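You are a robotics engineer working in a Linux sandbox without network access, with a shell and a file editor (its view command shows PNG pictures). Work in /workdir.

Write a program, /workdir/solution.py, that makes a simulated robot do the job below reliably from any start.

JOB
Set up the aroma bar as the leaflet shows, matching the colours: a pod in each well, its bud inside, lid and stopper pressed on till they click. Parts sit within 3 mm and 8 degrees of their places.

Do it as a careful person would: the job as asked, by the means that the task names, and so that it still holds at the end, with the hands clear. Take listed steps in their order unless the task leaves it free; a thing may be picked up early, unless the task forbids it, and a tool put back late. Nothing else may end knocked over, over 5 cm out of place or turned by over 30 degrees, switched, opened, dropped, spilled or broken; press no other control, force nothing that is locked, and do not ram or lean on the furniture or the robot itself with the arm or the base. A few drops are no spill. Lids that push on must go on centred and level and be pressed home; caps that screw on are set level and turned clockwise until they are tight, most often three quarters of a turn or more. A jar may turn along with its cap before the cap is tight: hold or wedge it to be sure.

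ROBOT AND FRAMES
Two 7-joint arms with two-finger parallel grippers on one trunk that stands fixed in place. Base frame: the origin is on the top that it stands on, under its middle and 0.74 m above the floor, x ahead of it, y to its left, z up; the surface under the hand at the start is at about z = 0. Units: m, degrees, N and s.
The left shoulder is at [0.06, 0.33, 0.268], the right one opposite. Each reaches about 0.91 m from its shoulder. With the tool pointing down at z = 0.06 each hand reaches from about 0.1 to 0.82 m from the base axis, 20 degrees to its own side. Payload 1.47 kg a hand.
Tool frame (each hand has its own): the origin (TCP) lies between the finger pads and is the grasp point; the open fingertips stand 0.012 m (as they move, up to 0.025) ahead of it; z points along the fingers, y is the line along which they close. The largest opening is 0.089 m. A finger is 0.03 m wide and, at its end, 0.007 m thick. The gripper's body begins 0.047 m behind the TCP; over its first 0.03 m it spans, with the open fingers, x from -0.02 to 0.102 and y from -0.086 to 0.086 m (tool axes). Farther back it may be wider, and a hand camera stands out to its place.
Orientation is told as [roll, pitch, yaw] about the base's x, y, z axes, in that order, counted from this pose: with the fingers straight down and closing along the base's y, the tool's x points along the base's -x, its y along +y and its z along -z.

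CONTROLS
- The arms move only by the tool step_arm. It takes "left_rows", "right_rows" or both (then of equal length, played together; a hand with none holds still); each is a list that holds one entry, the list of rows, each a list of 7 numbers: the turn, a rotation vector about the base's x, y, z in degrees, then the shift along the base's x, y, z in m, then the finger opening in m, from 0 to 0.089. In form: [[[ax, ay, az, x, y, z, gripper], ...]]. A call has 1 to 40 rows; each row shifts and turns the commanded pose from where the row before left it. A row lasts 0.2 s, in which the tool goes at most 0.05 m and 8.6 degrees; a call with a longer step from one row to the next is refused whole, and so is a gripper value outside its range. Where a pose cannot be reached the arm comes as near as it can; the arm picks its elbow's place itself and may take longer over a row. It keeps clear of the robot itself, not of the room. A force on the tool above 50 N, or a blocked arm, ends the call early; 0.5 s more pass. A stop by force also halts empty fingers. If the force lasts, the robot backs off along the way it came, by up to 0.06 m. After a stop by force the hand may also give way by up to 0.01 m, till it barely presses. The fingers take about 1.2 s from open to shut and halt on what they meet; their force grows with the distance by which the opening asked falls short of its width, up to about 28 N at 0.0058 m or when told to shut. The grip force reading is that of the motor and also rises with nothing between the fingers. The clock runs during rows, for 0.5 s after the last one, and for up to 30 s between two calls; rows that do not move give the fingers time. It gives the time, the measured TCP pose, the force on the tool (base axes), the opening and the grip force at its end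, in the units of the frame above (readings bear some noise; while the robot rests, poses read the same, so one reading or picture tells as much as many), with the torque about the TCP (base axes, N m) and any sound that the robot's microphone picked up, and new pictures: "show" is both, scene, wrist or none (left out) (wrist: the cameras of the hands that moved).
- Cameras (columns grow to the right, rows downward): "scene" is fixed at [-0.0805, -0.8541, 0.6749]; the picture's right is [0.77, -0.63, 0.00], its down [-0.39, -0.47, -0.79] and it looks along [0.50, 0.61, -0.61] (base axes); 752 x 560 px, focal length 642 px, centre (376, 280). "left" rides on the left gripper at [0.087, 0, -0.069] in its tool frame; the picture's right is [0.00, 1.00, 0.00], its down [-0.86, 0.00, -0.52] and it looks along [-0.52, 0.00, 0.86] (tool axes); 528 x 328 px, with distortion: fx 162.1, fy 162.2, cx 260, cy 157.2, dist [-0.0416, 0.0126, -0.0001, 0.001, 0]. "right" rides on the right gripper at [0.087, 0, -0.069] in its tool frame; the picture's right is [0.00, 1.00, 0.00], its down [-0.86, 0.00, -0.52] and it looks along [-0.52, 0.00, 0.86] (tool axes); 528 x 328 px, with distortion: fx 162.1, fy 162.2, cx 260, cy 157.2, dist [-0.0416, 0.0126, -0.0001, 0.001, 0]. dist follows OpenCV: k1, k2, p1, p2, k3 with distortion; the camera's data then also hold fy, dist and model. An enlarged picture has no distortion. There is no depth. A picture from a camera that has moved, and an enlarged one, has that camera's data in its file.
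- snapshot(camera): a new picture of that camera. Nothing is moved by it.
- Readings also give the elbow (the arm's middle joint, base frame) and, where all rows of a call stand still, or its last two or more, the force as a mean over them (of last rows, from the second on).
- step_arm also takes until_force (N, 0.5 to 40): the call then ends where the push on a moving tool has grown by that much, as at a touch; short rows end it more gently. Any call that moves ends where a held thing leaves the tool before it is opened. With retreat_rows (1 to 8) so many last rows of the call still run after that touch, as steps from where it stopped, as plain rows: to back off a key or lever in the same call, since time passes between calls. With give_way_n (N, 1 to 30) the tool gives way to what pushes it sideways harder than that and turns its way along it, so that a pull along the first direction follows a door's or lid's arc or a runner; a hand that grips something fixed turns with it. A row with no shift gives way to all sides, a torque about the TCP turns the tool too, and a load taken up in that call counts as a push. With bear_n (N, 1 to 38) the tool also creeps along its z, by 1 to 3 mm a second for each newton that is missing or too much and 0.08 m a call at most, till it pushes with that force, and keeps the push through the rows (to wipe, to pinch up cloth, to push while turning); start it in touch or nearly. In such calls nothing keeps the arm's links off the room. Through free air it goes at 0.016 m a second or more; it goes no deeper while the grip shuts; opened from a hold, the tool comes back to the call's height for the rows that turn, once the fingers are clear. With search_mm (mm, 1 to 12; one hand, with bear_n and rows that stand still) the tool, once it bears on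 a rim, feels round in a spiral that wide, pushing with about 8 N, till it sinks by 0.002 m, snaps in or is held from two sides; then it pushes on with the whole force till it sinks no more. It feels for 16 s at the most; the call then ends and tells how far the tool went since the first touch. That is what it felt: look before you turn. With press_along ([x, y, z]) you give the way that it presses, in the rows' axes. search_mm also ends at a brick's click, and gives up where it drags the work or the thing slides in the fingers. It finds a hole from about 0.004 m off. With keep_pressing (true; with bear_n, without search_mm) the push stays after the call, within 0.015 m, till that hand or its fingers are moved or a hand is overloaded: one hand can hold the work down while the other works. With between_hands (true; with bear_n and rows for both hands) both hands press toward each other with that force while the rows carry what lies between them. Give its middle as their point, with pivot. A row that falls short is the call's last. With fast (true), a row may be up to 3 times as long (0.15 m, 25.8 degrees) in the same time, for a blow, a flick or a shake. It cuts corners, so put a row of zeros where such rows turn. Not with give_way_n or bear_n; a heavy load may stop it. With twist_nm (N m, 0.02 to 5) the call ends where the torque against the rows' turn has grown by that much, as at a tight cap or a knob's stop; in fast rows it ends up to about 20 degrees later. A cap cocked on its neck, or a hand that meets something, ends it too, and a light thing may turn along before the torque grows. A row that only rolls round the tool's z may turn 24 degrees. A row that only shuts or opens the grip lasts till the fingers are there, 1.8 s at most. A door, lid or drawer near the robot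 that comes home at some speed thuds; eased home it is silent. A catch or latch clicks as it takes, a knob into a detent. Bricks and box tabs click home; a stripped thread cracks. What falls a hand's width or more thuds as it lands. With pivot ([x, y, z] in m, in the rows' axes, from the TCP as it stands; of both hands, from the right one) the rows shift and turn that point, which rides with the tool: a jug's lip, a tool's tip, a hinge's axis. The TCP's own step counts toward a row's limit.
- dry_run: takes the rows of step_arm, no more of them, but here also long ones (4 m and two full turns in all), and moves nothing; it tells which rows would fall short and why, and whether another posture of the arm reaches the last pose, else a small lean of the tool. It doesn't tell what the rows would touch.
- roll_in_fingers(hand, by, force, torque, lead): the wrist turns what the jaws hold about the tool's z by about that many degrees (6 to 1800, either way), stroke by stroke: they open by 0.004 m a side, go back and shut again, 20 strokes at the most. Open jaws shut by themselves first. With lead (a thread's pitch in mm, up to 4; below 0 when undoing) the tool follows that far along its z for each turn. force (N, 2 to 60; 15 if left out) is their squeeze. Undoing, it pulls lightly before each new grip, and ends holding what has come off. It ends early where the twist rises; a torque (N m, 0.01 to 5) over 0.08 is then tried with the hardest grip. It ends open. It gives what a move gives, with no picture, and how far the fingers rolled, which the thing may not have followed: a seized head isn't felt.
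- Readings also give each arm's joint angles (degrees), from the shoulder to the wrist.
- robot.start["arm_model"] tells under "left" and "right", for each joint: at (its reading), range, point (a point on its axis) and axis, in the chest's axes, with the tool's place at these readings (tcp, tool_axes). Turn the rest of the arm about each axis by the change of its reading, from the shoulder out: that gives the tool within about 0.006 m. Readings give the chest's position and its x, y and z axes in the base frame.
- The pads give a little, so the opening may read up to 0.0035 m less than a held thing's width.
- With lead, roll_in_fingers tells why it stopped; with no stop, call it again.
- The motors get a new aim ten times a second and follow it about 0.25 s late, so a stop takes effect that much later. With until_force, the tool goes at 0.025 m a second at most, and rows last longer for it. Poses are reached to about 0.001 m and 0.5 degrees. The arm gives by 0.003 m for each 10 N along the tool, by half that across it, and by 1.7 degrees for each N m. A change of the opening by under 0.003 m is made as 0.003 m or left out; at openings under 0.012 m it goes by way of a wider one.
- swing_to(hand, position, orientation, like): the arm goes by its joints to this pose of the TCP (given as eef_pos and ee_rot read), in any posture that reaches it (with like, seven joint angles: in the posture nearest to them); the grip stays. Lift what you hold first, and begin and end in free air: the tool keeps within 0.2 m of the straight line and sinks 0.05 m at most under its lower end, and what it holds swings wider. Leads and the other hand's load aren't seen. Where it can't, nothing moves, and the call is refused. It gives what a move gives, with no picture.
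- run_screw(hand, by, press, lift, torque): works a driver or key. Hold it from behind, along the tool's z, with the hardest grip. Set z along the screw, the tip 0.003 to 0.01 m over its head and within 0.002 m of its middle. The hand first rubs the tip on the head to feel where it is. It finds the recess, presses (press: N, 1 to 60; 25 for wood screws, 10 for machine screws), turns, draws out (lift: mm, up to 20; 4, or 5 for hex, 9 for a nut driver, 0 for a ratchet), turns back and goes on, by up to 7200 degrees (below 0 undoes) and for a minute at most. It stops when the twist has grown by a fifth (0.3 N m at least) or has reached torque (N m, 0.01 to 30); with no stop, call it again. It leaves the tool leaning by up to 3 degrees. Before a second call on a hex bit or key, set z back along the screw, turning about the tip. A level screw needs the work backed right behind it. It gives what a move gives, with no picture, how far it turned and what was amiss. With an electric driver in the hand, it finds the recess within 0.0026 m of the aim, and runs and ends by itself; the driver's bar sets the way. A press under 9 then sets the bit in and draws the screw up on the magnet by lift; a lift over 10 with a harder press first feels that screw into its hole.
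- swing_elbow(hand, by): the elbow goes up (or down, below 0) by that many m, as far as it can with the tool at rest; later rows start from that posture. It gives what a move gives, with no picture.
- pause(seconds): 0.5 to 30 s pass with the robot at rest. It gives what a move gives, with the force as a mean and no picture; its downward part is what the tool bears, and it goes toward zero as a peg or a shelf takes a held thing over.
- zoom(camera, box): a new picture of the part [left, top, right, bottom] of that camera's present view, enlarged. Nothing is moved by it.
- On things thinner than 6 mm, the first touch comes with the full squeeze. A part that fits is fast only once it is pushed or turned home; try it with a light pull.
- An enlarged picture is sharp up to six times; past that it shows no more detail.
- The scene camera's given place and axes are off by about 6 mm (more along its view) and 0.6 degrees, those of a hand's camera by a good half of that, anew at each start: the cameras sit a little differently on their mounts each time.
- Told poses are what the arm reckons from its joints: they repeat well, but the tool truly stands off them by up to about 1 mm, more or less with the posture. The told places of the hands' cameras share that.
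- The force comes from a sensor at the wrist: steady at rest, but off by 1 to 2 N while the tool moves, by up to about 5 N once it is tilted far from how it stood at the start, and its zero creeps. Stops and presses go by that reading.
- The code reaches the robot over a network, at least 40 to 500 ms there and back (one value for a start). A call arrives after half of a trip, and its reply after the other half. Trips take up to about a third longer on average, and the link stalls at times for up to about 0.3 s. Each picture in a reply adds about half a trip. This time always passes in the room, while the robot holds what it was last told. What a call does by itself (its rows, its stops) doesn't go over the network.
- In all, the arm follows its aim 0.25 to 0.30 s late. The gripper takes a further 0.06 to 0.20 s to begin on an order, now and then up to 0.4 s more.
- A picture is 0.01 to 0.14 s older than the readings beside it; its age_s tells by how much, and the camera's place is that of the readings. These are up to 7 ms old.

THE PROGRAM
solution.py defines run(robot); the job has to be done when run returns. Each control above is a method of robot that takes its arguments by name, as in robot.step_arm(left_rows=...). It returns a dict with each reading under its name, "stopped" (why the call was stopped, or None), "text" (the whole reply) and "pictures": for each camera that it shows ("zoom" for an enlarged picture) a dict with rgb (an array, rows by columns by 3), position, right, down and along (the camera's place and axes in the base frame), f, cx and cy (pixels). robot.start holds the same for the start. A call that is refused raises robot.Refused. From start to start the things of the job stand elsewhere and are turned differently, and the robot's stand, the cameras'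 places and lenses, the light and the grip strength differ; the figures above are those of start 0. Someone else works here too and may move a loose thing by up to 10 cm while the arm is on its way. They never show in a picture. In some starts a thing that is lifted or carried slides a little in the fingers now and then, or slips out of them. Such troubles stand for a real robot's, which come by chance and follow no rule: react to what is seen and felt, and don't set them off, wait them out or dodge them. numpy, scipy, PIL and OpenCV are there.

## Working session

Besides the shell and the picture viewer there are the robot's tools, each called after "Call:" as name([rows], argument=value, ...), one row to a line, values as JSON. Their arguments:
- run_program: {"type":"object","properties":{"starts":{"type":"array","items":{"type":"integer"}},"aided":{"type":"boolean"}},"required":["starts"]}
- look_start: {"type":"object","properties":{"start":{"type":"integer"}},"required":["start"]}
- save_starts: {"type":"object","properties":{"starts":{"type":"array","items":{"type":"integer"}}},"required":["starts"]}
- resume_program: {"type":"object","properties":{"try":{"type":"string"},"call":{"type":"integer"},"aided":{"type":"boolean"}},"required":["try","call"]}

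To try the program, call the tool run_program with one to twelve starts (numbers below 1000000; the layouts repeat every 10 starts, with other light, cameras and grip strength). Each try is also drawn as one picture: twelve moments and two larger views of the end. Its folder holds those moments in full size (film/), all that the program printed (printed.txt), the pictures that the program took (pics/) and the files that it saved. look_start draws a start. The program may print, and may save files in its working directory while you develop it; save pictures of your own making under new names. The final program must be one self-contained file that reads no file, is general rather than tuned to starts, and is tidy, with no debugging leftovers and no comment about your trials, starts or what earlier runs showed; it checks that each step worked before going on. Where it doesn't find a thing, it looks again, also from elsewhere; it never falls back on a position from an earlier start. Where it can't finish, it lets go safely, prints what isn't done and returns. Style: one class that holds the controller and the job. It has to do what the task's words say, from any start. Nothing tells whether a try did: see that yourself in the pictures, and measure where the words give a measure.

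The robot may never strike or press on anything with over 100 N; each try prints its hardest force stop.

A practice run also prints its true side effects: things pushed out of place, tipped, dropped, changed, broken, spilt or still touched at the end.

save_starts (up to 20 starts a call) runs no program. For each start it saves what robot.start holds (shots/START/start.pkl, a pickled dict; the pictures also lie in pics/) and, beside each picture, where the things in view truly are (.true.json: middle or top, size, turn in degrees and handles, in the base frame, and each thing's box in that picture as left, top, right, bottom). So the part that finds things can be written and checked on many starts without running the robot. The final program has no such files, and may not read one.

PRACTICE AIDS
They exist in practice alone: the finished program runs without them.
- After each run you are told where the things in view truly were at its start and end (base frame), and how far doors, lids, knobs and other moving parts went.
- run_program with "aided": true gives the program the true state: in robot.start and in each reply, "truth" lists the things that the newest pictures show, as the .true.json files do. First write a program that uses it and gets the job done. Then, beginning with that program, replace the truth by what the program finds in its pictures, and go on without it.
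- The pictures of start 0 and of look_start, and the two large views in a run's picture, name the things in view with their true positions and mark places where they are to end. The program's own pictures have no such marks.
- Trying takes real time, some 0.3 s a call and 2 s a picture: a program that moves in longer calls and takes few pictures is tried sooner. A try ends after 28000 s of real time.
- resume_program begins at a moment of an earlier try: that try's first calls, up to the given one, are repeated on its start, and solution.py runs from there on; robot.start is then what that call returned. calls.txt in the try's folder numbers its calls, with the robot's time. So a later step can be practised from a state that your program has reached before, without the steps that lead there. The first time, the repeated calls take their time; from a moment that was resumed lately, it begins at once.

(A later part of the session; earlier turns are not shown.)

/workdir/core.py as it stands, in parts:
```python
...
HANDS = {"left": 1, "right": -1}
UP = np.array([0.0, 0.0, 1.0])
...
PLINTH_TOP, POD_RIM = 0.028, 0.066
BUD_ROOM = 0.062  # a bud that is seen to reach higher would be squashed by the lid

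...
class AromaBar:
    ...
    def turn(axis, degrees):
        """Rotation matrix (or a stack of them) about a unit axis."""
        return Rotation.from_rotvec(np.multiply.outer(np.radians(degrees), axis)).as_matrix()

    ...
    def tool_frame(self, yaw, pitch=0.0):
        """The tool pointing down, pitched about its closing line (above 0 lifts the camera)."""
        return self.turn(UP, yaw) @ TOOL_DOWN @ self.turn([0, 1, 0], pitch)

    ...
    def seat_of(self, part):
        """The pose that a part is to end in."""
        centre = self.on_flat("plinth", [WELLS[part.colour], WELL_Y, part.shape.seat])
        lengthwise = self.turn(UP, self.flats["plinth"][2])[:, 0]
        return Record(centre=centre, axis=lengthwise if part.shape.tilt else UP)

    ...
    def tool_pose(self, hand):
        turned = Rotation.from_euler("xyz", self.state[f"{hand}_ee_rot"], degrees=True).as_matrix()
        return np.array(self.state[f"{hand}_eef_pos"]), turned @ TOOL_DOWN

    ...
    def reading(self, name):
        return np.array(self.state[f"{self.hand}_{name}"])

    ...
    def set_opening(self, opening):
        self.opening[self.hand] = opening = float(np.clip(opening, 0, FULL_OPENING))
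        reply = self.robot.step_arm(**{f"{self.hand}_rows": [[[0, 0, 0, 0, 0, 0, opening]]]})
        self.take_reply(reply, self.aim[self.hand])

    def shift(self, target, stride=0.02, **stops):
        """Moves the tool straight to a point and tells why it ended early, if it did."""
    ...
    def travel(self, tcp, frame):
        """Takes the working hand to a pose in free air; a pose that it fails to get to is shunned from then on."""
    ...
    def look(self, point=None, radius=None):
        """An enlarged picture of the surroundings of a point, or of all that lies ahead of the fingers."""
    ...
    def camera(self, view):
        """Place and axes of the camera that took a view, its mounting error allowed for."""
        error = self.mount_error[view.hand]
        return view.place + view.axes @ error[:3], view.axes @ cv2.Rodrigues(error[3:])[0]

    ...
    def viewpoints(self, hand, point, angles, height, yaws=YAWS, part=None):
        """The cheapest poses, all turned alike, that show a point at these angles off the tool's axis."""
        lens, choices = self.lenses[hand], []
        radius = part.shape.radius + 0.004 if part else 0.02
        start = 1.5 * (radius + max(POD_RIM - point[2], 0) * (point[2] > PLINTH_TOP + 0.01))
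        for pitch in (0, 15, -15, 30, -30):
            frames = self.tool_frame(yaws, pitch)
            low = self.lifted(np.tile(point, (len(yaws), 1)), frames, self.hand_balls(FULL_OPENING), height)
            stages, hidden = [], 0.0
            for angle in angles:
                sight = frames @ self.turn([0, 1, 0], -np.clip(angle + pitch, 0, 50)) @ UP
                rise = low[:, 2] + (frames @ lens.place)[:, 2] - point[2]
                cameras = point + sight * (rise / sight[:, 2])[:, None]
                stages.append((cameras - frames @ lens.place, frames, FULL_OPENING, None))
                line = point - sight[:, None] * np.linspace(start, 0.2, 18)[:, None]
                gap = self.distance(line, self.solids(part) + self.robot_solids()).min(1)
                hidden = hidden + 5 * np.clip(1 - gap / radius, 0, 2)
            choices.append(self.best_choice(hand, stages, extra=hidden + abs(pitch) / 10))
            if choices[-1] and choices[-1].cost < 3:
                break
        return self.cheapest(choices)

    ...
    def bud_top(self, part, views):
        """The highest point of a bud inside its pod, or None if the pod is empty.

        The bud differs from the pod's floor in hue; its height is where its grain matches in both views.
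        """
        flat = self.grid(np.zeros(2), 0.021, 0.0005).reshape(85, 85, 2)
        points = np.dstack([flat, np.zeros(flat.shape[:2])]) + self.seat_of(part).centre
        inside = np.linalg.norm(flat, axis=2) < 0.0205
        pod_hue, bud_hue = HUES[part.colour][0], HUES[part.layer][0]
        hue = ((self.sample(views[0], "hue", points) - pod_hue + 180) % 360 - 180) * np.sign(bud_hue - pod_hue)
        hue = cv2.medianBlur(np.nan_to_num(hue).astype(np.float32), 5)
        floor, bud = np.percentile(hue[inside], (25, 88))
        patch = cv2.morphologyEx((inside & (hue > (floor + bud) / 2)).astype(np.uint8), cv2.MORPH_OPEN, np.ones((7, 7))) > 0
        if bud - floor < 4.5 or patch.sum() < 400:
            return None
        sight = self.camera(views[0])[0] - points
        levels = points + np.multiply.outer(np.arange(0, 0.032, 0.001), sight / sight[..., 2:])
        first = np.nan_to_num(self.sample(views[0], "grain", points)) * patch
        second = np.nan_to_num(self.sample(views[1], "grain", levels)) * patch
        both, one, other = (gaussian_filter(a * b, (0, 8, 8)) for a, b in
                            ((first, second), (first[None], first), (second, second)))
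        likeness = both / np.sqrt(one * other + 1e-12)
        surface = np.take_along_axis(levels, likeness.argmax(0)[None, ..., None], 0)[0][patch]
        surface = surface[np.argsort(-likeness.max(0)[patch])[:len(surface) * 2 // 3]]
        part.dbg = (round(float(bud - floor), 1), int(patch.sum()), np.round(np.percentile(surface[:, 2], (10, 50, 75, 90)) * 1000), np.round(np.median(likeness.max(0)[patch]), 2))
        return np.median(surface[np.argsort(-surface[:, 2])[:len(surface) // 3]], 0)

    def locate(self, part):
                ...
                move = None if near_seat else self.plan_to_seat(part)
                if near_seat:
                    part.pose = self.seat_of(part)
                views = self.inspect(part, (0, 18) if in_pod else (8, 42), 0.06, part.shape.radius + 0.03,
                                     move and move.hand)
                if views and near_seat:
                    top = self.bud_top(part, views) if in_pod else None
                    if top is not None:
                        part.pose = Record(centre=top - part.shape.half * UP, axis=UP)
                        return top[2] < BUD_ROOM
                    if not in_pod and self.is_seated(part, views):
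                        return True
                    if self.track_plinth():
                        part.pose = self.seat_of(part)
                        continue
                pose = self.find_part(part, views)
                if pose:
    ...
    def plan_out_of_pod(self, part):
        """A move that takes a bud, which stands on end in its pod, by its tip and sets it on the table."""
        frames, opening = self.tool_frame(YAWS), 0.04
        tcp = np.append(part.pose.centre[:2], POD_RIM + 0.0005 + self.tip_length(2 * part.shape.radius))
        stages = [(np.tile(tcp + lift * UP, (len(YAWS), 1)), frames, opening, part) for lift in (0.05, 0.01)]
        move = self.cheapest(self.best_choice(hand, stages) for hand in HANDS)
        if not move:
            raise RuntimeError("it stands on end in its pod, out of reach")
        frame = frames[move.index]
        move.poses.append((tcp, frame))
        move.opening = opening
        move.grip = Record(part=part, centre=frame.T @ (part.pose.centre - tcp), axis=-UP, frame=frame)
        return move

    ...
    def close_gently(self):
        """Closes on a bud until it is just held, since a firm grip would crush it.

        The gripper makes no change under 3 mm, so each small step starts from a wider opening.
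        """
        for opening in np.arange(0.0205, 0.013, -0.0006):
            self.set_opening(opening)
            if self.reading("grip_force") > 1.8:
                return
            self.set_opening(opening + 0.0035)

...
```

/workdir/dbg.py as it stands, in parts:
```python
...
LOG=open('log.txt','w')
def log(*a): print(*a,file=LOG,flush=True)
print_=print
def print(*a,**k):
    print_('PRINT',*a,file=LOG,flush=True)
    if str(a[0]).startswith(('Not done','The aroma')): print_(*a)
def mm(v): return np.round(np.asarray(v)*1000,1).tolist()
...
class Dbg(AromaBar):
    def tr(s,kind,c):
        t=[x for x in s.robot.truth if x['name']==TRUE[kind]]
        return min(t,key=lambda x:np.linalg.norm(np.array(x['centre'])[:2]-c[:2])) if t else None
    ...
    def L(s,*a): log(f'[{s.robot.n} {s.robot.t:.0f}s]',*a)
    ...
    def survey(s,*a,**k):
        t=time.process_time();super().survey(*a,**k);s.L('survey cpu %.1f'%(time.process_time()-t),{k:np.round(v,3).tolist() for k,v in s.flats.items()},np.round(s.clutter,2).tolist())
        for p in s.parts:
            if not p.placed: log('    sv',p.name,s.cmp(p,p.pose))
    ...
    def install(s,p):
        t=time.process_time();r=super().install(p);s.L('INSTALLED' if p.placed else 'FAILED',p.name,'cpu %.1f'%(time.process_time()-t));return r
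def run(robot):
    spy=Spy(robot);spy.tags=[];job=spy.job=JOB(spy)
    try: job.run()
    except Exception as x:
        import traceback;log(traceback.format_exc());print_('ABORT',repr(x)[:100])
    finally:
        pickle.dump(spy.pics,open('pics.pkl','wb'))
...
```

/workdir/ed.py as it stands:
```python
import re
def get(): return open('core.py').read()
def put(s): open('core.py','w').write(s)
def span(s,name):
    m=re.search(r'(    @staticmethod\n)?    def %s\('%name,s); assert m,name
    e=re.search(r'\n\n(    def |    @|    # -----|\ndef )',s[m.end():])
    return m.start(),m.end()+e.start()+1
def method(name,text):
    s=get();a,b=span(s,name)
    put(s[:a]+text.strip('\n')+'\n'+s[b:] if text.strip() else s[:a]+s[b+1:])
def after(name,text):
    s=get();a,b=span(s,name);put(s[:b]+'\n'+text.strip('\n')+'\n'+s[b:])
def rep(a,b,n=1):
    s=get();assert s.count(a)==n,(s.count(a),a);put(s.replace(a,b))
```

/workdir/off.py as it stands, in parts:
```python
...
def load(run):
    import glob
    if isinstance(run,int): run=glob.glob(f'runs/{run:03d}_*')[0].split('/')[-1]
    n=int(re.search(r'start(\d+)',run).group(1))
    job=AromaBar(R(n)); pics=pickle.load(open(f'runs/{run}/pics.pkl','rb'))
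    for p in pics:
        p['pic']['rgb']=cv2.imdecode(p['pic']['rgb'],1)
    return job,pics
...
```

Call:
resume_program(try="017_start0", call=229, aided=true)

```text
start 0: the program crashed; ended at 332 s after 0 calls; force stops 0; side effects: none; picture: runs/018_start0/film.png
truly, at the start (base frame, m): aroma plinth middle [0.259, -0.128, 0.014], turned -50.0 degrees; sample bud middle [0.463, -0.154, 0.014], turned -7.0 degrees; aroma pod middle [0.579, 0.163, 0.024], turned 42.0 degrees; sample bud middle [0.457, -0.04, 0.014], turned 5.0 degrees; aroma pod middle [0.483, 0.161, 0.024], turned 82.0 degrees; sample bud middle [0.46, -0.097, 0.014], turned 17.0 degrees; pod lid middle [0.259, -0.542, 0.007], turned 14.0 degrees; pod stopper middle [0.28, -0.424, 0.011], turned 68.0 degrees; pod lid middle [0.322, -0.348, 0.007], turned 71.0 degrees; pod stopper middle [0.483, -0.553, 0.011], turned 145.0 degrees; pod lid middle [0.449, -0.453, 0.007], turned -104.0 degrees; pod stopper middle [0.446, -0.234, 0.011], turned 177.0 degrees; stopper block middle [0.455, -0.315, 0.008], turned -90.0 degrees; leaflet middle [0.641, -0.158, 0.133], turned -93.0 degrees; sample dish middle [0.459, -0.097, 0.006], turned -87.0 degrees; flower tin middle [0.69, 0.21, 0.023], turned -118.0 degrees
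truly, at the end (base frame, m): aroma plinth middle [0.259, -0.128, 0.014], turned -50.0 degrees; aroma pod middle [0.208, -0.046, 0.042], turned -120.0 degrees; sample bud middle [0.215, -0.043, 0.044], turned -59.0 degrees; aroma pod middle [0.269, -0.119, 0.042], turned 117.0 degrees; sample bud middle [0.266, -0.118, 0.044], turned -48.0 degrees; aroma pod middle [0.33, -0.192, 0.042], turned 130.0 degrees; sample bud middle [0.328, -0.192, 0.052], turned -36.0 degrees; pod lid middle [0.259, -0.542, 0.007], turned 14.0 degrees; pod stopper middle [0.28, -0.424, 0.011], turned 68.0 degrees; pod lid middle [0.322, -0.348, 0.007], turned 71.0 degrees; pod stopper middle [0.483, -0.553, 0.011], turned 145.0 degrees; pod lid middle [0.449, -0.453, 0.007], turned -104.0 degrees; pod stopper middle [0.446, -0.234, 0.011], turned 177.0 degrees; stopper block middle [0.455, -0.315, 0.008], turned -90.0 degrees; sample dish middle [0.459, -0.097, 0.006], turned -87.0 degrees; leaflet middle [0.641, -0.158, 0.133], turned -93.0 degrees
Traceback (most recent call last):
  File "solution.py", line 1566, in run
    spy=Spy(robot);spy.tags=[];job=spy.job=JOB(spy)
                                           ~~~^^^^^
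  File "solution.py", line 1576, in __init__
    super().__init__(r)
    ~~~~~~~~~~~~~~~~^^^
  File "solution.py", line 79, in __init__
    picture = robot.start["pictures"][hand]
              ~~~~~~~~~~~~~~~~~~~~~~~^^^^^^
KeyError: 'left'
```

```bash
cd /workdir && python3 - <<'E'
s=open('dbg.py').read()
s=s.replace("def run(robot):\n","def run(robot):\n    for h in HANDS:\n        if h not in robot.start.setdefault('pictures',{}): robot.start['pictures'][h]=robot.snapshot(camera=h)['pictures'][h]\n")
open('dbg.py','w').write(s)
E
cat > T1.py <<'E'
class T(Dbg):
    def run(s):
        for p in s.parts[:3]: p.placed=True
        s.hand='right';s.flats={'plinth':np.array([.259,-.127,-50.])}
        s.survey()
        for p in s.parts[3:6]:
            p.pose=s.seat_of(p);s.install(p)
JOB=T
E
cat core.py dbg.py T1.py > solution.py
```

```text
(no output)
```

Call:
resume_program(try="017_start0", call=229, aided=true)

```text
start 0: the program ran to its end; ended at 414 s after 60 calls; force stops 0; side effects: none; picture: runs/019_start0/film.png
truly, at the start (base frame, m): aroma plinth middle [0.259, -0.128, 0.014], turned -50.0 degrees; sample bud middle [0.463, -0.154, 0.014], turned -7.0 degrees; aroma pod middle [0.579, 0.163, 0.024], turned 42.0 degrees; sample bud middle [0.457, -0.04, 0.014], turned 5.0 degrees; aroma pod middle [0.483, 0.161, 0.024], turned 82.0 degrees; sample bud middle [0.46, -0.097, 0.014], turned 17.0 degrees; pod lid middle [0.259, -0.542, 0.007], turned 14.0 degrees; pod stopper middle [0.28, -0.424, 0.011], turned 68.0 degrees; pod lid middle [0.322, -0.348, 0.007], turned 71.0 degrees; pod stopper middle [0.483, -0.553, 0.011], turned 145.0 degrees; pod lid middle [0.449, -0.453, 0.007], turned -104.0 degrees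; pod stopper middle [0.446, -0.234, 0.011], turned 177.0 degrees; stopper block middle [0.455, -0.315, 0.008], turned -90.0 degrees; leaflet middle [0.641, -0.158, 0.133], turned -93.0 degrees; sample dish middle [0.459, -0.097, 0.006], turned -87.0 degrees; flower tin middle [0.69, 0.21, 0.023], turned -118.0 degrees
truly, at the end (base frame, m): aroma plinth middle [0.259, -0.128, 0.014], turned -50.0 degrees; aroma pod middle [0.208, -0.046, 0.042], turned -120.0 degrees; aroma pod middle [0.269, -0.119, 0.042], turned 117.0 degrees; sample bud middle [0.266, -0.118, 0.044], turned -48.0 degrees; aroma pod middle [0.33, -0.192, 0.042], turned 130.0 degrees; sample bud middle [0.328, -0.192, 0.052], turned -36.0 degrees; pod lid middle [0.259, -0.542, 0.007], turned 14.0 degrees; pod stopper middle [0.28, -0.424, 0.011], turned 68.0 degrees; pod lid middle [0.322, -0.348, 0.007], turned 71.0 degrees; pod stopper middle [0.483, -0.553, 0.011], turned 145.0 degrees; pod lid middle [0.449, -0.453, 0.007], turned -104.0 degrees; pod stopper middle [0.446, -0.234, 0.011], turned 177.0 degrees; stopper block middle [0.455, -0.315, 0.008], turned -90.0 degrees; sample dish middle [0.459, -0.097, 0.006], turned -87.0 degrees; leaflet middle [0.641, -0.158, 0.133], turned -93.0 degrees; scrap tray middle [0.4, 0.81, 0.011], turned -90.0 degrees
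ABORT AttributeError("'types.SimpleNamespace' object has no attribute 'goal'")
```

```bash
cd /workdir && grep -v "    sv " runs/019_start0/log.txt | cut -c1-250
```

```text
PRINT [46 400s]   plinth [259.0, -127.3] 310.0 [0.94 0.93 0.91 0.91] ([0.259, -0.128, 0.014], -50.0)
PRINT [46 400s] calib right [2.8, -2.4, -3.8] [ 0.19 -0.16  0.01]
PRINT [46 400s] survey cpu 8.7 {'plinth': [0.259, -0.127, 310.002], 'leaflet': [0.542, -0.148, -94.3], 'block': [0.455, -0.318, 91.2], 'dish': [0.278, -0.114, 131.25]} [[0.68, 0.32], [0.47, 0.81], [0.7, 0.21], [0.68, -0.62]]
PRINT [50 407s]   budtop green bud [0.9, 9.6, 55.0] (15.7, 2039, array([52., 53., 54., 55.]), np.float32(0.8)) ([7.9, 3.8, 1.0], 0, [0.034, 0.054])
PRINT [50 407s] locate green bud [208.0, -37.2, 37.0] tilt 0 hd 0 sc 0.00 | err [-7.0, 5.8, -7.0] true tilt 0 yaw -59.0
PRINT [50 407s] INSTALLED green bud cpu 0.2
PRINT [54 410s]   budtop orange bud [-4.1, 6.4, 51.0] (9.8, 2080, array([49., 51., 51., 51.]), np.float32(0.79)) ([-2.1, 1.6, 1.0], 120, [0.029, 0.059])
PRINT [54 410s] locate orange bud [264.0, -113.2, 33.0] tilt 0 hd 0 sc 0.00 | err [-2.0, 4.8, -11.0] true tilt 120 yaw -48.0
PRINT [54 410s] INSTALLED orange bud cpu 0.2
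PRINT [58 414s]   budtop violet bud [-3.6, 4.0, 66.0] (8.6, 1483, array([63., 65., 66., 66.]), np.float32(0.54)) ([-1.2, 0.3, 9.0], 90, [0.034, 0.07])
PRINT [58 414s] locate violet bud [325.6, -188.3, 48.0] tilt 0 hd 0 sc 0.00 | err [-2.4, 3.7, -4.0] true tilt 90 yaw -36.0
PRINT Traceback (most recent call last):
  File "solution.py", line 1569, in run
    try: job.run()
         ~~~~~~~^^
  File "solution.py", line 1581, in run
    p.pose=s.seat_of(p);s.install(p)
                        ~~~~~~~~~^^^
  File "solution.py", line 1498, in g
    try: return fn(s,*a,**k)
                ~~^^^^^^^^^^
  File "solution.py", line 1564, in install
    t=time.process_time();r=super().install(p);s.L('INSTALLED' if p.placed else 'FAILED',p.name,'cpu %.1f'%(time.process_time()-t));return r
                            ~~~~~~~~~~~~~~~^^^
  File "solution.py", line 1423, in install
    self.bring(part)
    ~~~~~~~~~~^^^^^^
  File "solution.py", line 1405, in bring
    self.take(part, self.plan_out_of_pod(part))
    ~~~~~~~~~^^^^^^^^^^^^^^^^^^^^^^^^^^^^^^^^^^
  File "solution.py", line 1498, in g
    try: return fn(s,*a,**k)
                ~~^^^^^^^^^^
  File "solution.py", line 1532, in take
    s.L('  take',m.hand,'cost %.1f'%m.cost,'tilt %.0f -> %.0f'%(s.tilt_of(-m.poses[0][1][:,2]),s.tilt_of(-m.grip.frame[:,2])),'spot',mm(m.grip.centre),'goal',mm(m.goal),m.joints.round().tolist())
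                                                                                                                                                                 ^^^^^^
AttributeError: 'types.SimpleNamespace' object has no attribute 'goal'
```

```bash
cd /workdir && python3 - <<'E'
s=open('dbg.py').read()
s=s.replace("def log(*a): print(*a","def log(*a): print_(*a").replace("mm(m.goal)","mm(getattr(m,'goal',0))")
open('dbg.py','w').write(s)
from ed import *
rep('''        surface = np.take_along_axis(levels, likeness.argmax(0)[None, ..., None], 0)[0][patch]
        surface = surface[np.argsort(-likeness.max(0)[patch])[:len(surface) * 2 // 3]]
        part.dbg = (round(float(bud - floor), 1), int(patch.sum()), np.round(np.percentile(surface[:, 2], (10, 50, 75, 90)) * 1000), np.round(np.median(likeness.max(0)[patch]), 2))
        return np.median(surface[np.argsort(-surface[:, 2])[:len(surface) // 3]], 0)
''','''        sure = likeness.max(0) >= np.percentile(likeness.max(0), 30)
        part.dbg = (round(float(bud - floor), 1), int(patch.sum()), np.round(np.percentile(rises[likeness.argmax(0)][sure], (10, 50, 75, 90)) * 1000 + 43), round(float(np.median(likeness.max(0))), 2))
        return points[patch].mean(0) + np.percentile(rises[likeness.argmax(0)][sure], 75) * UP
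''')
rep('''        sight = self.camera(views[0])[0] - points
        levels = points + np.multiply.outer(np.arange(0, 0.032, 0.001), sight / sight[..., 2:])
''','''        sight, rises = self.camera(views[0])[0] - points, np.arange(0, 0.032, 0.001)
        levels = points + np.multiply.outer(rises, sight / sight[..., 2:])
''')
rep("likeness = both / np.sqrt(one * other + 1e-12)","likeness = (both / np.sqrt(one * other + 1e-12))[:, patch]")
rep('"""The highest point of a bud inside its pod, or None','"""The top of a bud inside its pod, or None')
rep("BUD_ROOM = 0.062 ","BUD_ROOM = 0.0595 ")
rep("Record(centre=top - part.shape.half * UP, axis=UP)","Record(centre=top - 0.014 * UP, axis=UP)")
E
cat core.py dbg.py T1.py > solution.py
```

```text
(no output)
```

Call:
resume_program(try="017_start0", call=229, aided=true)

```text
start 0: the program ran to its end; ended at 784 s after 314 calls; force stops 0; side effects: none; picture: runs/020_start0/film.png
truly, at the start (base frame, m): aroma plinth middle [0.259, -0.128, 0.014], turned -50.0 degrees; sample bud middle [0.463, -0.154, 0.014], turned -7.0 degrees; aroma pod middle [0.579, 0.163, 0.024], turned 42.0 degrees; sample bud middle [0.457, -0.04, 0.014], turned 5.0 degrees; aroma pod middle [0.483, 0.161, 0.024], turned 82.0 degrees; sample bud middle [0.46, -0.097, 0.014], turned 17.0 degrees; pod lid middle [0.259, -0.542, 0.007], turned 14.0 degrees; pod stopper middle [0.28, -0.424, 0.011], turned 68.0 degrees; pod lid middle [0.322, -0.348, 0.007], turned 71.0 degrees; pod stopper middle [0.483, -0.553, 0.011], turned 145.0 degrees; pod lid middle [0.449, -0.453, 0.007], turned -104.0 degrees; pod stopper middle [0.446, -0.234, 0.011], turned 177.0 degrees; stopper block middle [0.455, -0.315,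 0.008], turned -90.0 degrees; leaflet middle [0.641, -0.158, 0.133], turned -93.0 degrees; sample dish middle [0.459, -0.097, 0.006], turned -87.0 degrees; flower tin middle [0.69, 0.21, 0.023], turned -118.0 degrees
truly, at the end (base frame, m): aroma plinth middle [0.259, -0.128, 0.014], turned -50.0 degrees; aroma pod middle [0.208, -0.046, 0.042], turned -120.0 degrees; aroma pod middle [0.269, -0.119, 0.042], turned 117.0 degrees; sample bud middle [0.266, -0.118, 0.044], turned -48.0 degrees; aroma pod middle [0.328, -0.193, 0.042], turned 130.0 degrees; sample bud middle [0.321, -0.189, 0.052], turned -36.0 degrees; pod lid middle [0.259, -0.542, 0.007], turned 14.0 degrees; pod stopper middle [0.28, -0.424, 0.011], turned 68.0 degrees; pod lid middle [0.322, -0.348, 0.007], turned 71.0 degrees; pod stopper middle [0.483, -0.553, 0.011], turned 145.0 degrees; pod lid middle [0.449, -0.453, 0.007], turned -104.0 degrees; pod stopper middle [0.446, -0.234, 0.011], turned 177.0 degrees; sample dish middle [0.459, -0.097, 0.006], turned -87.0 degrees; stopper block middle [0.455, -0.315, 0.008], turned -90.0 degrees; leaflet middle [0.641, -0.158, 0.133], turned -93.0 degrees; scrap tray middle [0.4, 0.81, 0.011], turned -90.0 degrees
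ABORT SystemError('too many troubles')
```

```bash
cd /workdir && grep -v "    sv " runs/020_start0/log.txt | cut -c1-250 | tail -n +9
```

```text
[54 410s] INSTALLED orange bud cpu 0.2
[58 413s]   budtop violet bud [-2.7, 0.5, 67.0] (8.4, 1495, array([64., 66., 67., 67.]), 0.54) ([-1.2, 0.4, 9.0], 90, [0.034, 0.07])
[58 413s] locate violet bud [326.5, -191.8, 53.0] tilt 0 hd 0 sc 0.00 | err [-1.5, 0.2, 1.0] true tilt 90 yaw -36.0
[58 413s]   take right cost 0.6 tilt 0 -> 0 spot [0.0, 0.0, 38.2] goal 0 [27.0, -21.0, 0.0, 161.0, -0.0, 40.0, -63.0]
PRINT The violet bud: the fingers did not close on it properly.
[95 466s]   budtop violet bud [-4.5, 0.6, 66.0] (8.4, 1486, array([61., 65., 66., 66.]), 0.54) ([-3.2, 1.4, 9.0], 90, [0.034, 0.07])
[95 466s] locate violet bud [324.8, -191.7, 52.0] tilt 0 hd 0 sc 0.00 | err [-1.2, -0.7, -0.0] true tilt 90 yaw -34.0
[95 466s]   take right cost 0.8 tilt 0 -> 0 spot [0.0, 0.0, 39.2] goal 0 [28.0, -21.0, 0.0, 161.0, -0.0, 40.0, -152.0]
PRINT The violet bud: the fingers did not close on it properly.
[132 521s]   budtop violet bud [-4.9, 1.1, 65.0] (9.3, 1430, array([59., 64., 65., 66.]), 0.66) ([-4.2, 1.4, 9.0], 90, [0.034, 0.07])
[132 521s] locate violet bud [324.4, -191.3, 51.0] tilt 0 hd 0 sc 0.00 | err [-0.6, -0.3, -1.0] true tilt 90 yaw -36.0
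[132 521s]   take right cost 0.6 tilt 0 -> 0 spot [0.0, 0.0, 40.2] goal 0 [28.0, -21.0, 0.0, 161.0, -0.0, 40.0, 73.0]
PRINT The violet bud: the fingers did not close on it properly.
[199 615s] survey cpu 7.3 {'plinth': [0.258, -0.129, 309.85], 'leaflet': [0.544, -0.149, -93.5], 'block': [0.454, -0.319, 90.2], 'dish': [0.459, -0.097, 91.75]} [[0.66, 0.31], [0.47, 0.81], [0.7, 0.21], [0.68, -0.62]]
[206 631s]   budtop violet bud [-4.0, 2.0, 67.0] (8.2, 1485, array([62., 65., 67., 68.]), 0.55) ([-4.0, 3.3, 9.0], 90, [0.034, 0.07])
[206 631s] locate violet bud [324.1, -192.3, 53.0] tilt 0 hd 0 sc 0.00 | err [0.1, -1.3, 1.0] true tilt 90 yaw -35.0
[206 631s]   take right cost 0.9 tilt 0 -> 0 spot [0.0, 0.0, 38.2] goal 0 [28.0, -21.0, 0.0, 161.0, -0.0, 40.0, 163.0]
PRINT The violet bud: the fingers did not close on it properly.
[243 684s]   budtop violet bud [-6.4, 4.3, 67.0] (10.1, 1439, array([56., 65., 67., 67.]), 0.58) ([-5.0, 4.3, 9.0], 90, [0.034, 0.07])
[243 684s] locate violet bud [321.6, -189.9, 53.0] tilt 0 hd 0 sc 0.00 | err [-1.4, 0.1, 1.0] true tilt 90 yaw -37.0
[243 684s]   take right cost 2.0 tilt 0 -> 0 spot [0.0, 0.0, 38.2] goal 0 [28.0, -22.0, 0.0, 162.0, -0.0, 40.0, -2.0]
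PRINT The violet bud: the fingers did not close on it properly.
[280 737s]   budtop violet bud [-1.4, 0.4, 74.0] (11.2, 2155, array([70., 74., 74., 74.]), 0.97) ([-6.0, 6.3, 9.0], 90, [0.034, 0.07])
[280 737s] locate violet bud [326.6, -193.8, 60.0] tilt 0 hd 0 sc 0.00 | err [4.6, -5.8, 8.0] true tilt 90 yaw -35.0
[280 737s]   take right cost 4.4 tilt 0 -> 0 spot [0.0, 0.0, 31.2] goal 0 [27.0, -21.0, 0.0, 161.0, -0.0, 40.0, -108.0]
PRINT The violet bud: the fingers did not close on it properly.
Traceback (most recent call last):
  File "solution.py", line 1422, in install
    self.bring(part)
    ~~~~~~~~~~^^^^^^
  File "solution.py", line 1404, in bring
    self.take(part, self.plan_out_of_pod(part))
    ~~~~~~~~~^^^^^^^^^^^^^^^^^^^^^^^^^^^^^^^^^^
  File "solution.py", line 1497, in g
    try: return fn(s,*a,**k)
                ~~^^^^^^^^^^
  File "solution.py", line 1532, in take
    super().take(p,m);s.L('  held',mm(s.held.centre),s.inhand(),'cmd',s.opening[s.hand],s.reading('width'),s.reading('grip_force'))
    ~~~~~~~~~~~~^^^^^
  File "solution.py", line 1259, in take
    raise RuntimeError("the fingers did not close on it properly" if arrived else "the fingers met something")
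RuntimeError: the fingers did not close on it properly

During handling of the above exception, another exception occurred:

Traceback (most recent call last):
  File "solution.py", line 1568, in run
    try: job.run()
         ~~~~~~~^^
  File "solution.py", line 1580, in run
    p.pose=s.seat_of(p);s.install(p)
                        ~~~~~~~~~^^^
  File "solution.py", line 1497, in g
    try: return fn(s,*a,**k)
                ~~^^^^^^^^^^
  File "solution.py", line 1563, in install
    t=time.process_time();r=super().install(p);s.L('INSTALLED' if p.placed else 'FAILED',p.name,'cpu %.1f'%(time.process_time()-t));return r
                            ~~~~~~~~~~~~~~~^^^
  File "solution.py", line 1434, in install
    self.empty_hand()
    ~~~~~~~~~~~~~~~^^
  File "solution.py", line 1558, in empty_hand
    if s.nbad>s.maxbad or s.robot.n>1500: raise SystemError('too many troubles')
                                          ^^^^^^^^^^^^^^^^^^^^^^^^^^^^^^^^^^^^^^
SystemError: too many troubles
```

```bash
cd /workdir && cat > T2.py <<'E'
class T(Dbg):
    def st(s,t):
        s.look(s.c,0.04);b=s.tr('bud',s.c);p=s.tr('pod',s.c)
        s.L(t,mm(s.reading('eef_pos')),s.reading('width'),s.reading('grip_force'),s.reading('wrist_force'),'bud',b['centre'],b['tilt'],b['yaw'],b['foot_top_z'],'pod',p['centre']);return np.array(b['centre']),np.array(p['centre'])
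    def run(s):
        s.hand='right';s.c=np.array([.328,-.192,.06])
        s.travel(s.c+0.07*UP,s.tool_frame(130+90))
        b,p=s.st('start');log(s.tr('bud',s.c))
        s.set_opening(0.04);s.shift(np.r_[b[:2],0.085],0.002,until_force=3);s.st('rim')
        z=s.reading('eef_pos')[2]
        s.shift(np.r_[b[:2],z+0.002])
        for o in (0.017,0.014,0.011,0.008):
            s.set_opening(o);s.st(o)
            if s.reading('grip_force')>1.5: break
        s.shift(np.r_[b[:2],z+0.012]);s.st('lift')
        s.shift(np.r_[b[:2],z+0.002]);s.set_opening(0.04);s.st('back')
        s.shift(np.r_[b[:2],z+0.02]);s.set_opening(0.0)
        y=s.tool_pose(s.hand)[1][:,1]
        s.shift(np.r_[b[:2],z+0.02]+0.024*y);s.shift(np.r_[b[:2],z+0.0015]+0.024*y)
        for d in (0.012,0.006,0,-0.006,-0.012):
            s.shift(np.r_[b[:2],z+0.0015]+d*y,0.002,until_force=4);s.st(('sweep',d))
        s.shift(np.r_[b[:2],z+0.03]);s.st('end')
JOB=T
E
cat core.py dbg.py T2.py > solution.py
```

```text
(no output)
```

Call:
resume_program(try="017_start0", call=229, aided=true)

```text
start 0: the program ran to its end; ended at 370 s after 37 calls; force stops 0; side effects: none; picture: runs/021_start0/film.png
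truly, at the start (base frame, m): aroma plinth middle [0.259, -0.128, 0.014], turned -50.0 degrees; sample bud middle [0.463, -0.154, 0.014], turned -7.0 degrees; aroma pod middle [0.579, 0.163, 0.024], turned 42.0 degrees; sample bud middle [0.457, -0.04, 0.014], turned 5.0 degrees; aroma pod middle [0.483, 0.161, 0.024], turned 82.0 degrees; sample bud middle [0.46, -0.097, 0.014], turned 17.0 degrees; pod lid middle [0.259, -0.542, 0.007], turned 14.0 degrees; pod stopper middle [0.28, -0.424, 0.011], turned 68.0 degrees; pod lid middle [0.322, -0.348, 0.007], turned 71.0 degrees; pod stopper middle [0.483, -0.553, 0.011], turned 145.0 degrees; pod lid middle [0.449, -0.453, 0.007], turned -104.0 degrees; pod stopper middle [0.446, -0.234, 0.011], turned 177.0 degrees; stopper block middle [0.455, -0.315, 0.008], turned -90.0 degrees; leaflet middle [0.641, -0.158, 0.133], turned -93.0 degrees; sample dish middle [0.459, -0.097, 0.006], turned -87.0 degrees; flower tin middle [0.69, 0.21, 0.023], turned -118.0 degrees
truly, at the end (base frame, m): aroma plinth middle [0.259, -0.128, 0.014], turned -50.0 degrees; aroma pod middle [0.208, -0.046, 0.042], turned -120.0 degrees; sample bud middle [0.215, -0.043, 0.044], turned -59.0 degrees; aroma pod middle [0.269, -0.119, 0.042], turned 117.0 degrees; sample bud middle [0.266, -0.118, 0.044], turned -48.0 degrees; aroma pod middle [0.329, -0.193, 0.042], turned 128.0 degrees; sample bud middle [0.327, -0.189, 0.044], turned 115.0 degrees; pod lid middle [0.259, -0.542, 0.007], turned 14.0 degrees; pod stopper middle [0.28, -0.424, 0.011], turned 68.0 degrees; pod lid middle [0.322, -0.348, 0.007], turned 71.0 degrees; pod stopper middle [0.483, -0.553, 0.011], turned 145.0 degrees; pod lid middle [0.449, -0.453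, 0.007], turned -104.0 degrees; pod stopper middle [0.446, -0.234, 0.011], turned 177.0 degrees; sample dish middle [0.459, -0.097, 0.006], turned -87.0 degrees; stopper block middle [0.455, -0.315, 0.008], turned -90.0 degrees; leaflet middle [0.641, -0.158, 0.133], turned -93.0 degrees
```

```bash
cd /workdir && cut -c1-450 runs/021_start0/log.txt; python3 off.py 21 0 100 4 0.6
```

```text
[2 334s] start [327.9, -191.7, 130.0] 0.0888 0.0 [ 0.2 -0.1 -0.2] bud [0.328, -0.192, 0.052] 90 -36.0 [0.034, 0.07] pod [0.33, -0.192, 0.042]
{'name': 'sample bud', 'centre': [0.328, -0.192, 0.052], 'size': [0.036, 0.023, 0.02], 'yaw': -36.0, 'tilt': 90, 'foot_top_z': [0.034, 0.07]}
[5 342s] rim [328.2, -191.8, 90.1] 0.0396 0.1 [-0.4 -0.1  0.5] bud [0.328, -0.191, 0.052] 90 -35.0 [0.034, 0.07] pod [0.33, -0.192, 0.042]
[8 345s] 0.017 [328.2, -192.0, 91.8] 0.0164 0.1 [-0.1 -0.2 -0.4] bud [0.328, -0.191, 0.052] 90 -36.0 [0.034, 0.07] pod [0.33, -0.192, 0.042]
[10 346s] 0.014 [328.2, -192.0, 91.8] 0.0136 0.1 [-0.2 -0.1 -0.5] bud [0.328, -0.192, 0.052] 90 -36.0 [0.034, 0.07] pod [0.33, -0.192, 0.042]
[12 348s] 0.011 [328.2, -192.0, 91.8] 0.0112 0.7 [-0.1 -0.1 -0.3] bud [0.328, -0.192, 0.052] 90 -70.0 [0.034, 0.07] pod [0.33, -0.192, 0.042]
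[14 350s] 0.008 [328.2, -192.0, 91.8] 0.0097 7.0 [-0.1 -0.1 -0.4] bud [0.328, -0.192, 0.053] 90 -59.0 [0.035, 0.071] pod [0.33, -0.192, 0.042]
[16 351s] lift [327.7, -192.2, 102.4] 0.0097 7.0 [-0.1 -0.2 -0.4] bud [0.327, -0.193, 0.063] 90 -62.0 [0.045, 0.081] pod [0.33, -0.192, 0.042]
[19 354s] back [327.8, -191.8, 91.7] 0.04 0.0 [-0.1 -0.3 -0.2] bud [0.328, -0.192, 0.052] 90 -30.0 [0.034, 0.07] pod [0.33, -0.192, 0.042]
[25 361s] ('sweep', 0.012) [335.5, -201.6, 91.6] 0.0 22.6 [-0.2 -0.6 -0.4] bud [0.328, -0.192, 0.052] 90 -34.0 [0.034, 0.07] pod [0.33, -0.192, 0.042]
[27 363s] ('sweep', 0.006) [331.5, -196.7, 91.7] 0.0 22.5 [ 0.  -0.5 -0.4] bud [0.325, -0.185, 0.052] 75 112.0 [0.029, 0.076] pod [0.33, -0.192, 0.042]
[29 364s] ('sweep', 0) [327.4, -191.7, 91.6] 0.0 22.6 [-0.3 -0.1 -0.2] bud [0.325, -0.185, 0.052] 75 112.0 [0.029, 0.076] pod [0.33, -0.192, 0.042]
[31 366s] ('sweep', -0.006) [323.8, -187.3, 91.6] 0.0 22.6 [ 0.1 -0.7  0.1] bud [0.324, -0.183, 0.053] 72 112.0 [0.029, 0.076] pod [0.328, -0.191, 0.043]
[33 368s] ('sweep', -0.012) [319.6, -182.8, 92.0] 0.0 22.8 [ 0.5 -0.7  1.7] bud [0.321, -0.181, 0.054] 70 115.0 [0.031, 0.077] pod [0.327, -0.189, 0.046]
[35 369s] end [327.3, -191.7, 120.7] 0.0 22.3 [-0.3 -0.4 -0.4] bud [0.327, -0.189, 0.044] 60 115.0 [0.029, 0.059] pod [0.329, -0.193, 0.042]
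```

View /workdir/v/o.png

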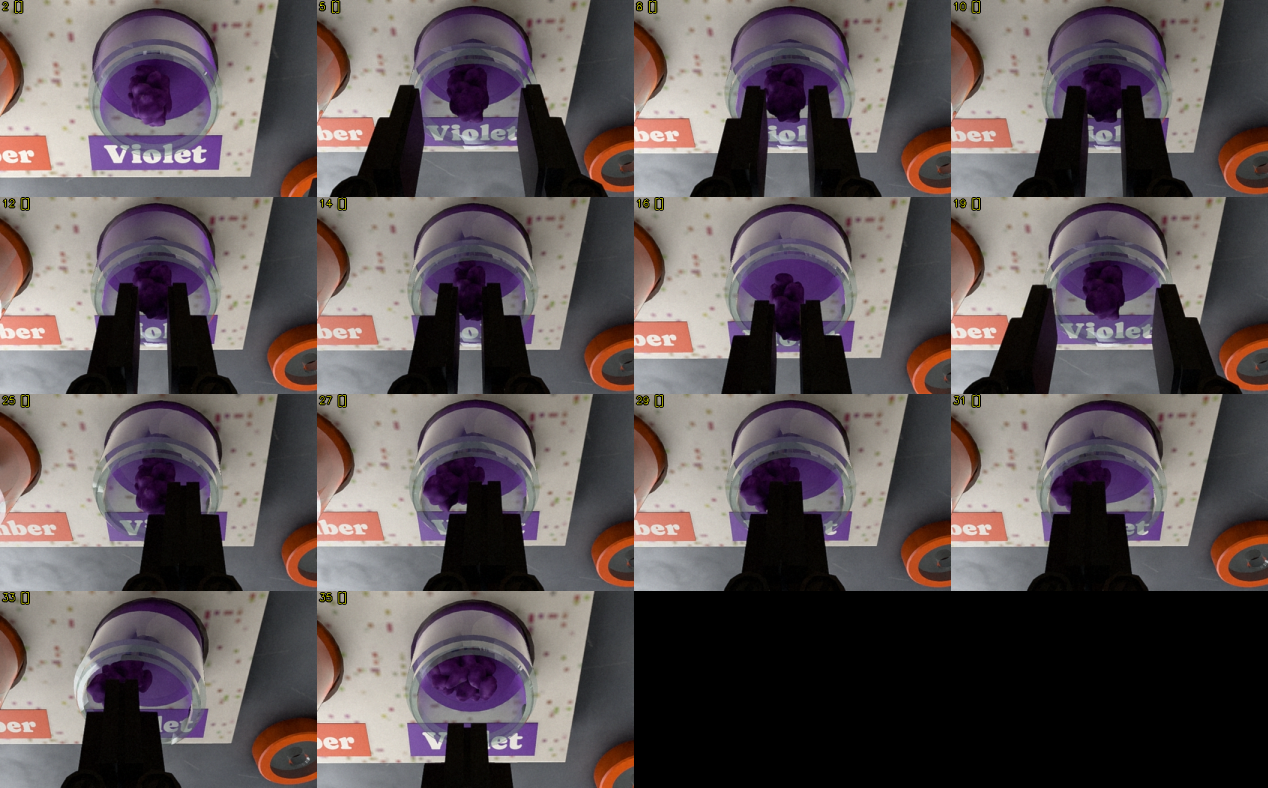

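```bash
cd /workdir && python3 - <<'E'
from ed import *
rep("np.arange(0.0205, 0.013, -0.0006)","np.arange(0.0205, 0.007, -0.0006)")
rep('''            for angle in angles:
                sight = frames @ self.turn([0, 1, 0], -np.clip(angle + pitch, 0, 50)) @ UP
''','''            for index, angle in enumerate(angles):
                sight = frames @ self.turn([0, 1, 0], -np.clip(angle + pitch, 18 * index, 38 + 18 * index)) @ UP
''')
rep('''axis=-UP, frame=frame)
        return move''','''axis=-UP, frame=self.tool_frame(0, 35))
        return move''')
rep('by its tip and sets it on the table."""','by its tip and lays it on the table."""')
E
cat core.py dbg.py T1.py > solution.py
```

```text
(no output)
```

Call:
resume_program(try="017_start0", call=229, aided=true)

```text
start 0: the program ran to its end; ended at 766 s after 280 calls; force stops 0; side effects: none; picture: runs/022_start0/film.png
truly, at the start (base frame, m): aroma plinth middle [0.259, -0.128, 0.014], turned -50.0 degrees; sample bud middle [0.463, -0.154, 0.014], turned -7.0 degrees; aroma pod middle [0.579, 0.163, 0.024], turned 42.0 degrees; sample bud middle [0.457, -0.04, 0.014], turned 5.0 degrees; aroma pod middle [0.483, 0.161, 0.024], turned 82.0 degrees; sample bud middle [0.46, -0.097, 0.014], turned 17.0 degrees; pod lid middle [0.259, -0.542, 0.007], turned 14.0 degrees; pod stopper middle [0.28, -0.424, 0.011], turned 68.0 degrees; pod lid middle [0.322, -0.348, 0.007], turned 71.0 degrees; pod stopper middle [0.483, -0.553, 0.011], turned 145.0 degrees; pod lid middle [0.449, -0.453, 0.007], turned -104.0 degrees; pod stopper middle [0.446, -0.234, 0.011], turned 177.0 degrees; stopper block middle [0.455, -0.315, 0.008], turned -90.0 degrees; leaflet middle [0.641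, -0.158, 0.133], turned -93.0 degrees; sample dish middle [0.459, -0.097, 0.006], turned -87.0 degrees; flower tin middle [0.69, 0.21, 0.023], turned -118.0 degrees
truly, at the end (base frame, m): aroma plinth middle [0.259, -0.128, 0.014], turned -50.0 degrees; aroma pod middle [0.269, -0.119, 0.042], turned 117.0 degrees; sample bud middle [0.266, -0.118, 0.044], turned -48.0 degrees; aroma pod middle [0.33, -0.192, 0.042], turned 131.0 degrees; sample bud middle [0.443, -0.042, 0.014], turned -74.0 degrees; pod lid middle [0.259, -0.542, 0.007], turned 14.0 degrees; pod stopper middle [0.28, -0.424, 0.011], turned 68.0 degrees; pod lid middle [0.322, -0.348, 0.007], turned 71.0 degrees; pod stopper middle [0.483, -0.553, 0.011], turned 145.0 degrees; pod lid middle [0.449, -0.453, 0.007], turned -104.0 degrees; pod stopper middle [0.446, -0.234, 0.011], turned 177.0 degrees; sample dish middle [0.459, -0.097, 0.006], turned -87.0 degrees; leaflet middle [0.641, -0.158, 0.133], turned -93.0 degrees; stopper block middle [0.455, -0.315, 0.008], turned -90.0 degrees; flower tin middle [0.69, 0.21, 0.023], turned -118.0 degrees; flower tin middle [0.67, 0.31, 0.023], turned -125.0 degrees
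ABORT SystemError('too many troubles')
```

```bash
cd /workdir && grep -v "    sv " runs/022_start0/log.txt | cut -c1-250 | tail -n +9 | head -40
```

```text
[54 409s] INSTALLED orange bud cpu 0.2
[58 412s]   budtop violet bud [-2.7, 0.2, 65.0] (8.9, 1480, array([63., 64., 65., 65.]), 0.57) ([-1.3, 0.4, 9.0], 90, [0.034, 0.07])
[58 412s] locate violet bud [326.6, -192.2, 51.0] tilt 0 hd 0 sc 0.00 | err [-1.4, -0.2, -1.0] true tilt 90 yaw -36.0
[58 412s]   take right cost 0.6 tilt 0 -> 35 spot [0.0, 0.0, 40.2] goal 0 [27.0, -21.0, 0.0, 161.0, -0.0, 40.0, -78.0]
[94 465s]   held [-0.7, -0.0, 40.0] ('true', [-0.2, -0.1, 38.7], 90) cmd 0.011500000000000003 0.012 1.5
[96 468s]   grip  violet bud was [-0.7, -0.0, 40.0] seen [-4.0, -0.9, 45.0] [-0.08 -0.02 -1.  ] 0.85 ('true', [-0.6, 0.2, 38.1], 113) 0.012 1.4
  [99] STOP stopped in row 14 (right hand): the held thing left the tool; the commanded pose is now the measured [([0.2035, 0.7246, 0.3799], 0.0144, 0.1), ([0.4314, -0.0597, 0.0533], 0.0112, 0.1)]
PRINT The violet bud: it slipped out of the fingers.
[105 484s] locate violet bud [393.6, -53.8, 10.0] tilt 90 hd 2 sc 0.76 | err [-0.4, -0.8, -0.0] true tilt 120 yaw -9.0
[105 484s]   take right cost 1.7 tilt 0 -> 0 spot [0.0, 0.0, 18.7] goal [329.3, -192.4, 73.5] [40.0, 15.0, 0.0, 137.0, -0.0, 29.0, -143.0]
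[112 500s]   held [0.2, -0.0, 18.6] ('true', [-1.2, 0.2, 18.5], 120) cmd 0.0205 0.0209 5.3
[114 502s]   plinth [259.2, -127.7] 309.86 [0.9] ([0.259, -0.128, 0.014], -50.0)
[115 502s]   grip  violet bud was [0.2, -0.0, 18.6] seen [-0.2, 0.6, 21.8] [-0.97 -0.01  0.26] 0.79 ('true', [-0.5, 0.1, 18.5], 120) 0.0209 6.0
[124 516s]   budtop violet bud [-7.3, 7.2, 67.0] (8.9, 1469, array([48., 64., 67., 68.]), 0.48) ([-7.3, 5.8, 9.0], 90, [0.034, 0.07])
[124 516s] locate violet bud [322.0, -185.7, 53.0] tilt 0 hd 0 sc 0.00 | err [0.0, 1.3, 1.0] true tilt 90 yaw 153.0
[124 516s]   take right cost 0.6 tilt 0 -> 35 spot [0.0, 0.0, 38.2] goal 0 [29.0, -21.0, 0.0, 161.0, -0.0, 40.0, -91.0]
[160 569s]   held [-0.1, -0.0, 38.1] ('true', [-0.4, 0.1, 39.3], 90) cmd 0.011500000000000003 0.012 1.6
[162 571s]   grip  violet bud was [-0.1, -0.0, 38.1] seen [-6.2, 0.4, 48.4] [-0.21 -0.02 -0.98] 0.85 ('true', [-0.5, 0.6, 38.3], 72) 0.012 1.6
[165 578s]   lower [0.3, -0.2, 8.6]
[172 586s] locate violet bud [444.9, -42.5, 10.0] tilt 90 hd 108 sc 0.81 | err [0.9, 0.5, -4.0] true tilt 180 yaw -75.0
[172 586s]   take right cost 1.7 tilt 0 -> 0 spot [0.0, 0.0, 18.7] goal [329.3, -192.8, 73.5] [37.0, 21.0, 0.0, 126.0, -0.0, 33.0, -71.0]
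PRINT The violet bud: the fingers met something.
[184 607s] locate violet bud [442.9, -41.6, 10.0] tilt 90 hd 107 sc 0.78 | err [-2.1, 1.4, -4.0] true tilt 180 yaw -75.0
[184 607s]   take right cost 2.0 tilt 0 -> 0 spot [0.0, 0.0, 18.7] goal [329.3, -192.8, 73.5] [37.0, 21.0, 0.0, 127.0, -0.0, 32.0, 110.0]
PRINT The violet bud: the fingers met something.
[226 670s] survey cpu 7.1 {'plinth': [0.258, -0.129, 309.9], 'leaflet': [0.543, -0.15, -93.25], 'block': [0.455, -0.318, 89.5], 'dish': [0.241, -0.07, 130.2]} [[0.66, 0.31], [0.47, 0.81], [0.7, 0.21], [0.68, -0.62]]
[242 700s]   plinth [259.3, -128.5] 309.35 [0.93 0.93 0.93 0.93] ([0.259, -0.128, 0.014], -50.0)
[242 700s] calib left [0.3, 1.3, 1.8] [-0.05 -0.12 -0.04]
[247 707s] locate violet bud [443.7, -42.5, 14.4] tilt 98 hd 104 sc 0.72 | err [-1.3, 0.5, 0.4] true tilt 180 yaw -75.0
[247 707s]   take left cost 1.6 tilt 8 -> 0 spot [0.0, 0.0, 18.7] goal [328.8, -194.4, 73.5] [43.0, 25.0, 0.0, 121.0, 10.0, 27.0, -42.0]
PRINT The violet bud: the fingers met something.
[259 728s] locate violet bud [443.9, -42.9, 10.0] tilt 90 hd 106 sc 0.77 | err [-1.1, 0.1, -4.0] true tilt 180 yaw -75.0
[259 728s]   take left cost 1.8 tilt 0 -> 0 spot [0.0, 0.0, 18.7] goal [328.8, -194.4, 73.5] [44.0, 29.0, 0.0, 113.0, -0.0, 38.0, 150.0]
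PRINT The violet bud: the fingers met something.
[271 750s] locate violet bud [444.0, -43.0, 10.0] tilt 90 hd -74 sc 0.76 | err [-1.0, -0.0, -4.0] true tilt 180 yaw -75.0
[271 750s]   take left cost 3.7 tilt 10 -> 10 spot [3.5, 0.0, 20.7] goal [328.8, -194.4, 73.5] [46.0, 34.0, 0.0, 103.0, -6.0, 52.0, -24.0]
PRINT The violet bud: the fingers met something.
Traceback (most recent call last):
  File "solution.py", line 1422, in install
    self.bring(part)
```

```bash
cd /workdir && grep "    sv " runs/017_start0/log.txt | cut -c1-70 | head -6; python3 - <<'E'
import json,glob
for f in glob.glob('shots/0/pics/*.true.json'):
    d=json.load(open(f));d=d if isinstance(d,list) else list(d.values())[0]
    print(f,[(t['name'],t.get('centre')) for t in d if t['name'] in('aroma pod','flower tin') or 'tab' in t['name']])
E
```

```text
    sv green pod [187.9, 73.4, 24.0] tilt 0 hd -20 sc 0.72 | err [-295
    sv orange pod [579.8, 160.3, 24.0] tilt 0 hd 92 sc 0.70 | err [0.8
    sv violet pod [484.1, 158.6, 24.0] tilt 0 hd 61 sc 0.70 | err [1.1
    sv green bud [461.2, -156.2, 10.0] tilt 90 hd 168 sc 0.81 | err [-
    sv orange bud [455.7, -41.1, 10.0] tilt 90 hd 180 sc 0.78 | err [-
    sv violet bud [458.2, -99.9, 10.0] tilt 90 hd 12 sc 0.79 | err [-1Traceback (most recent call last):
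  File "<stdin>", line 4, in <module>
TypeError: 'float' object is not iterable
```

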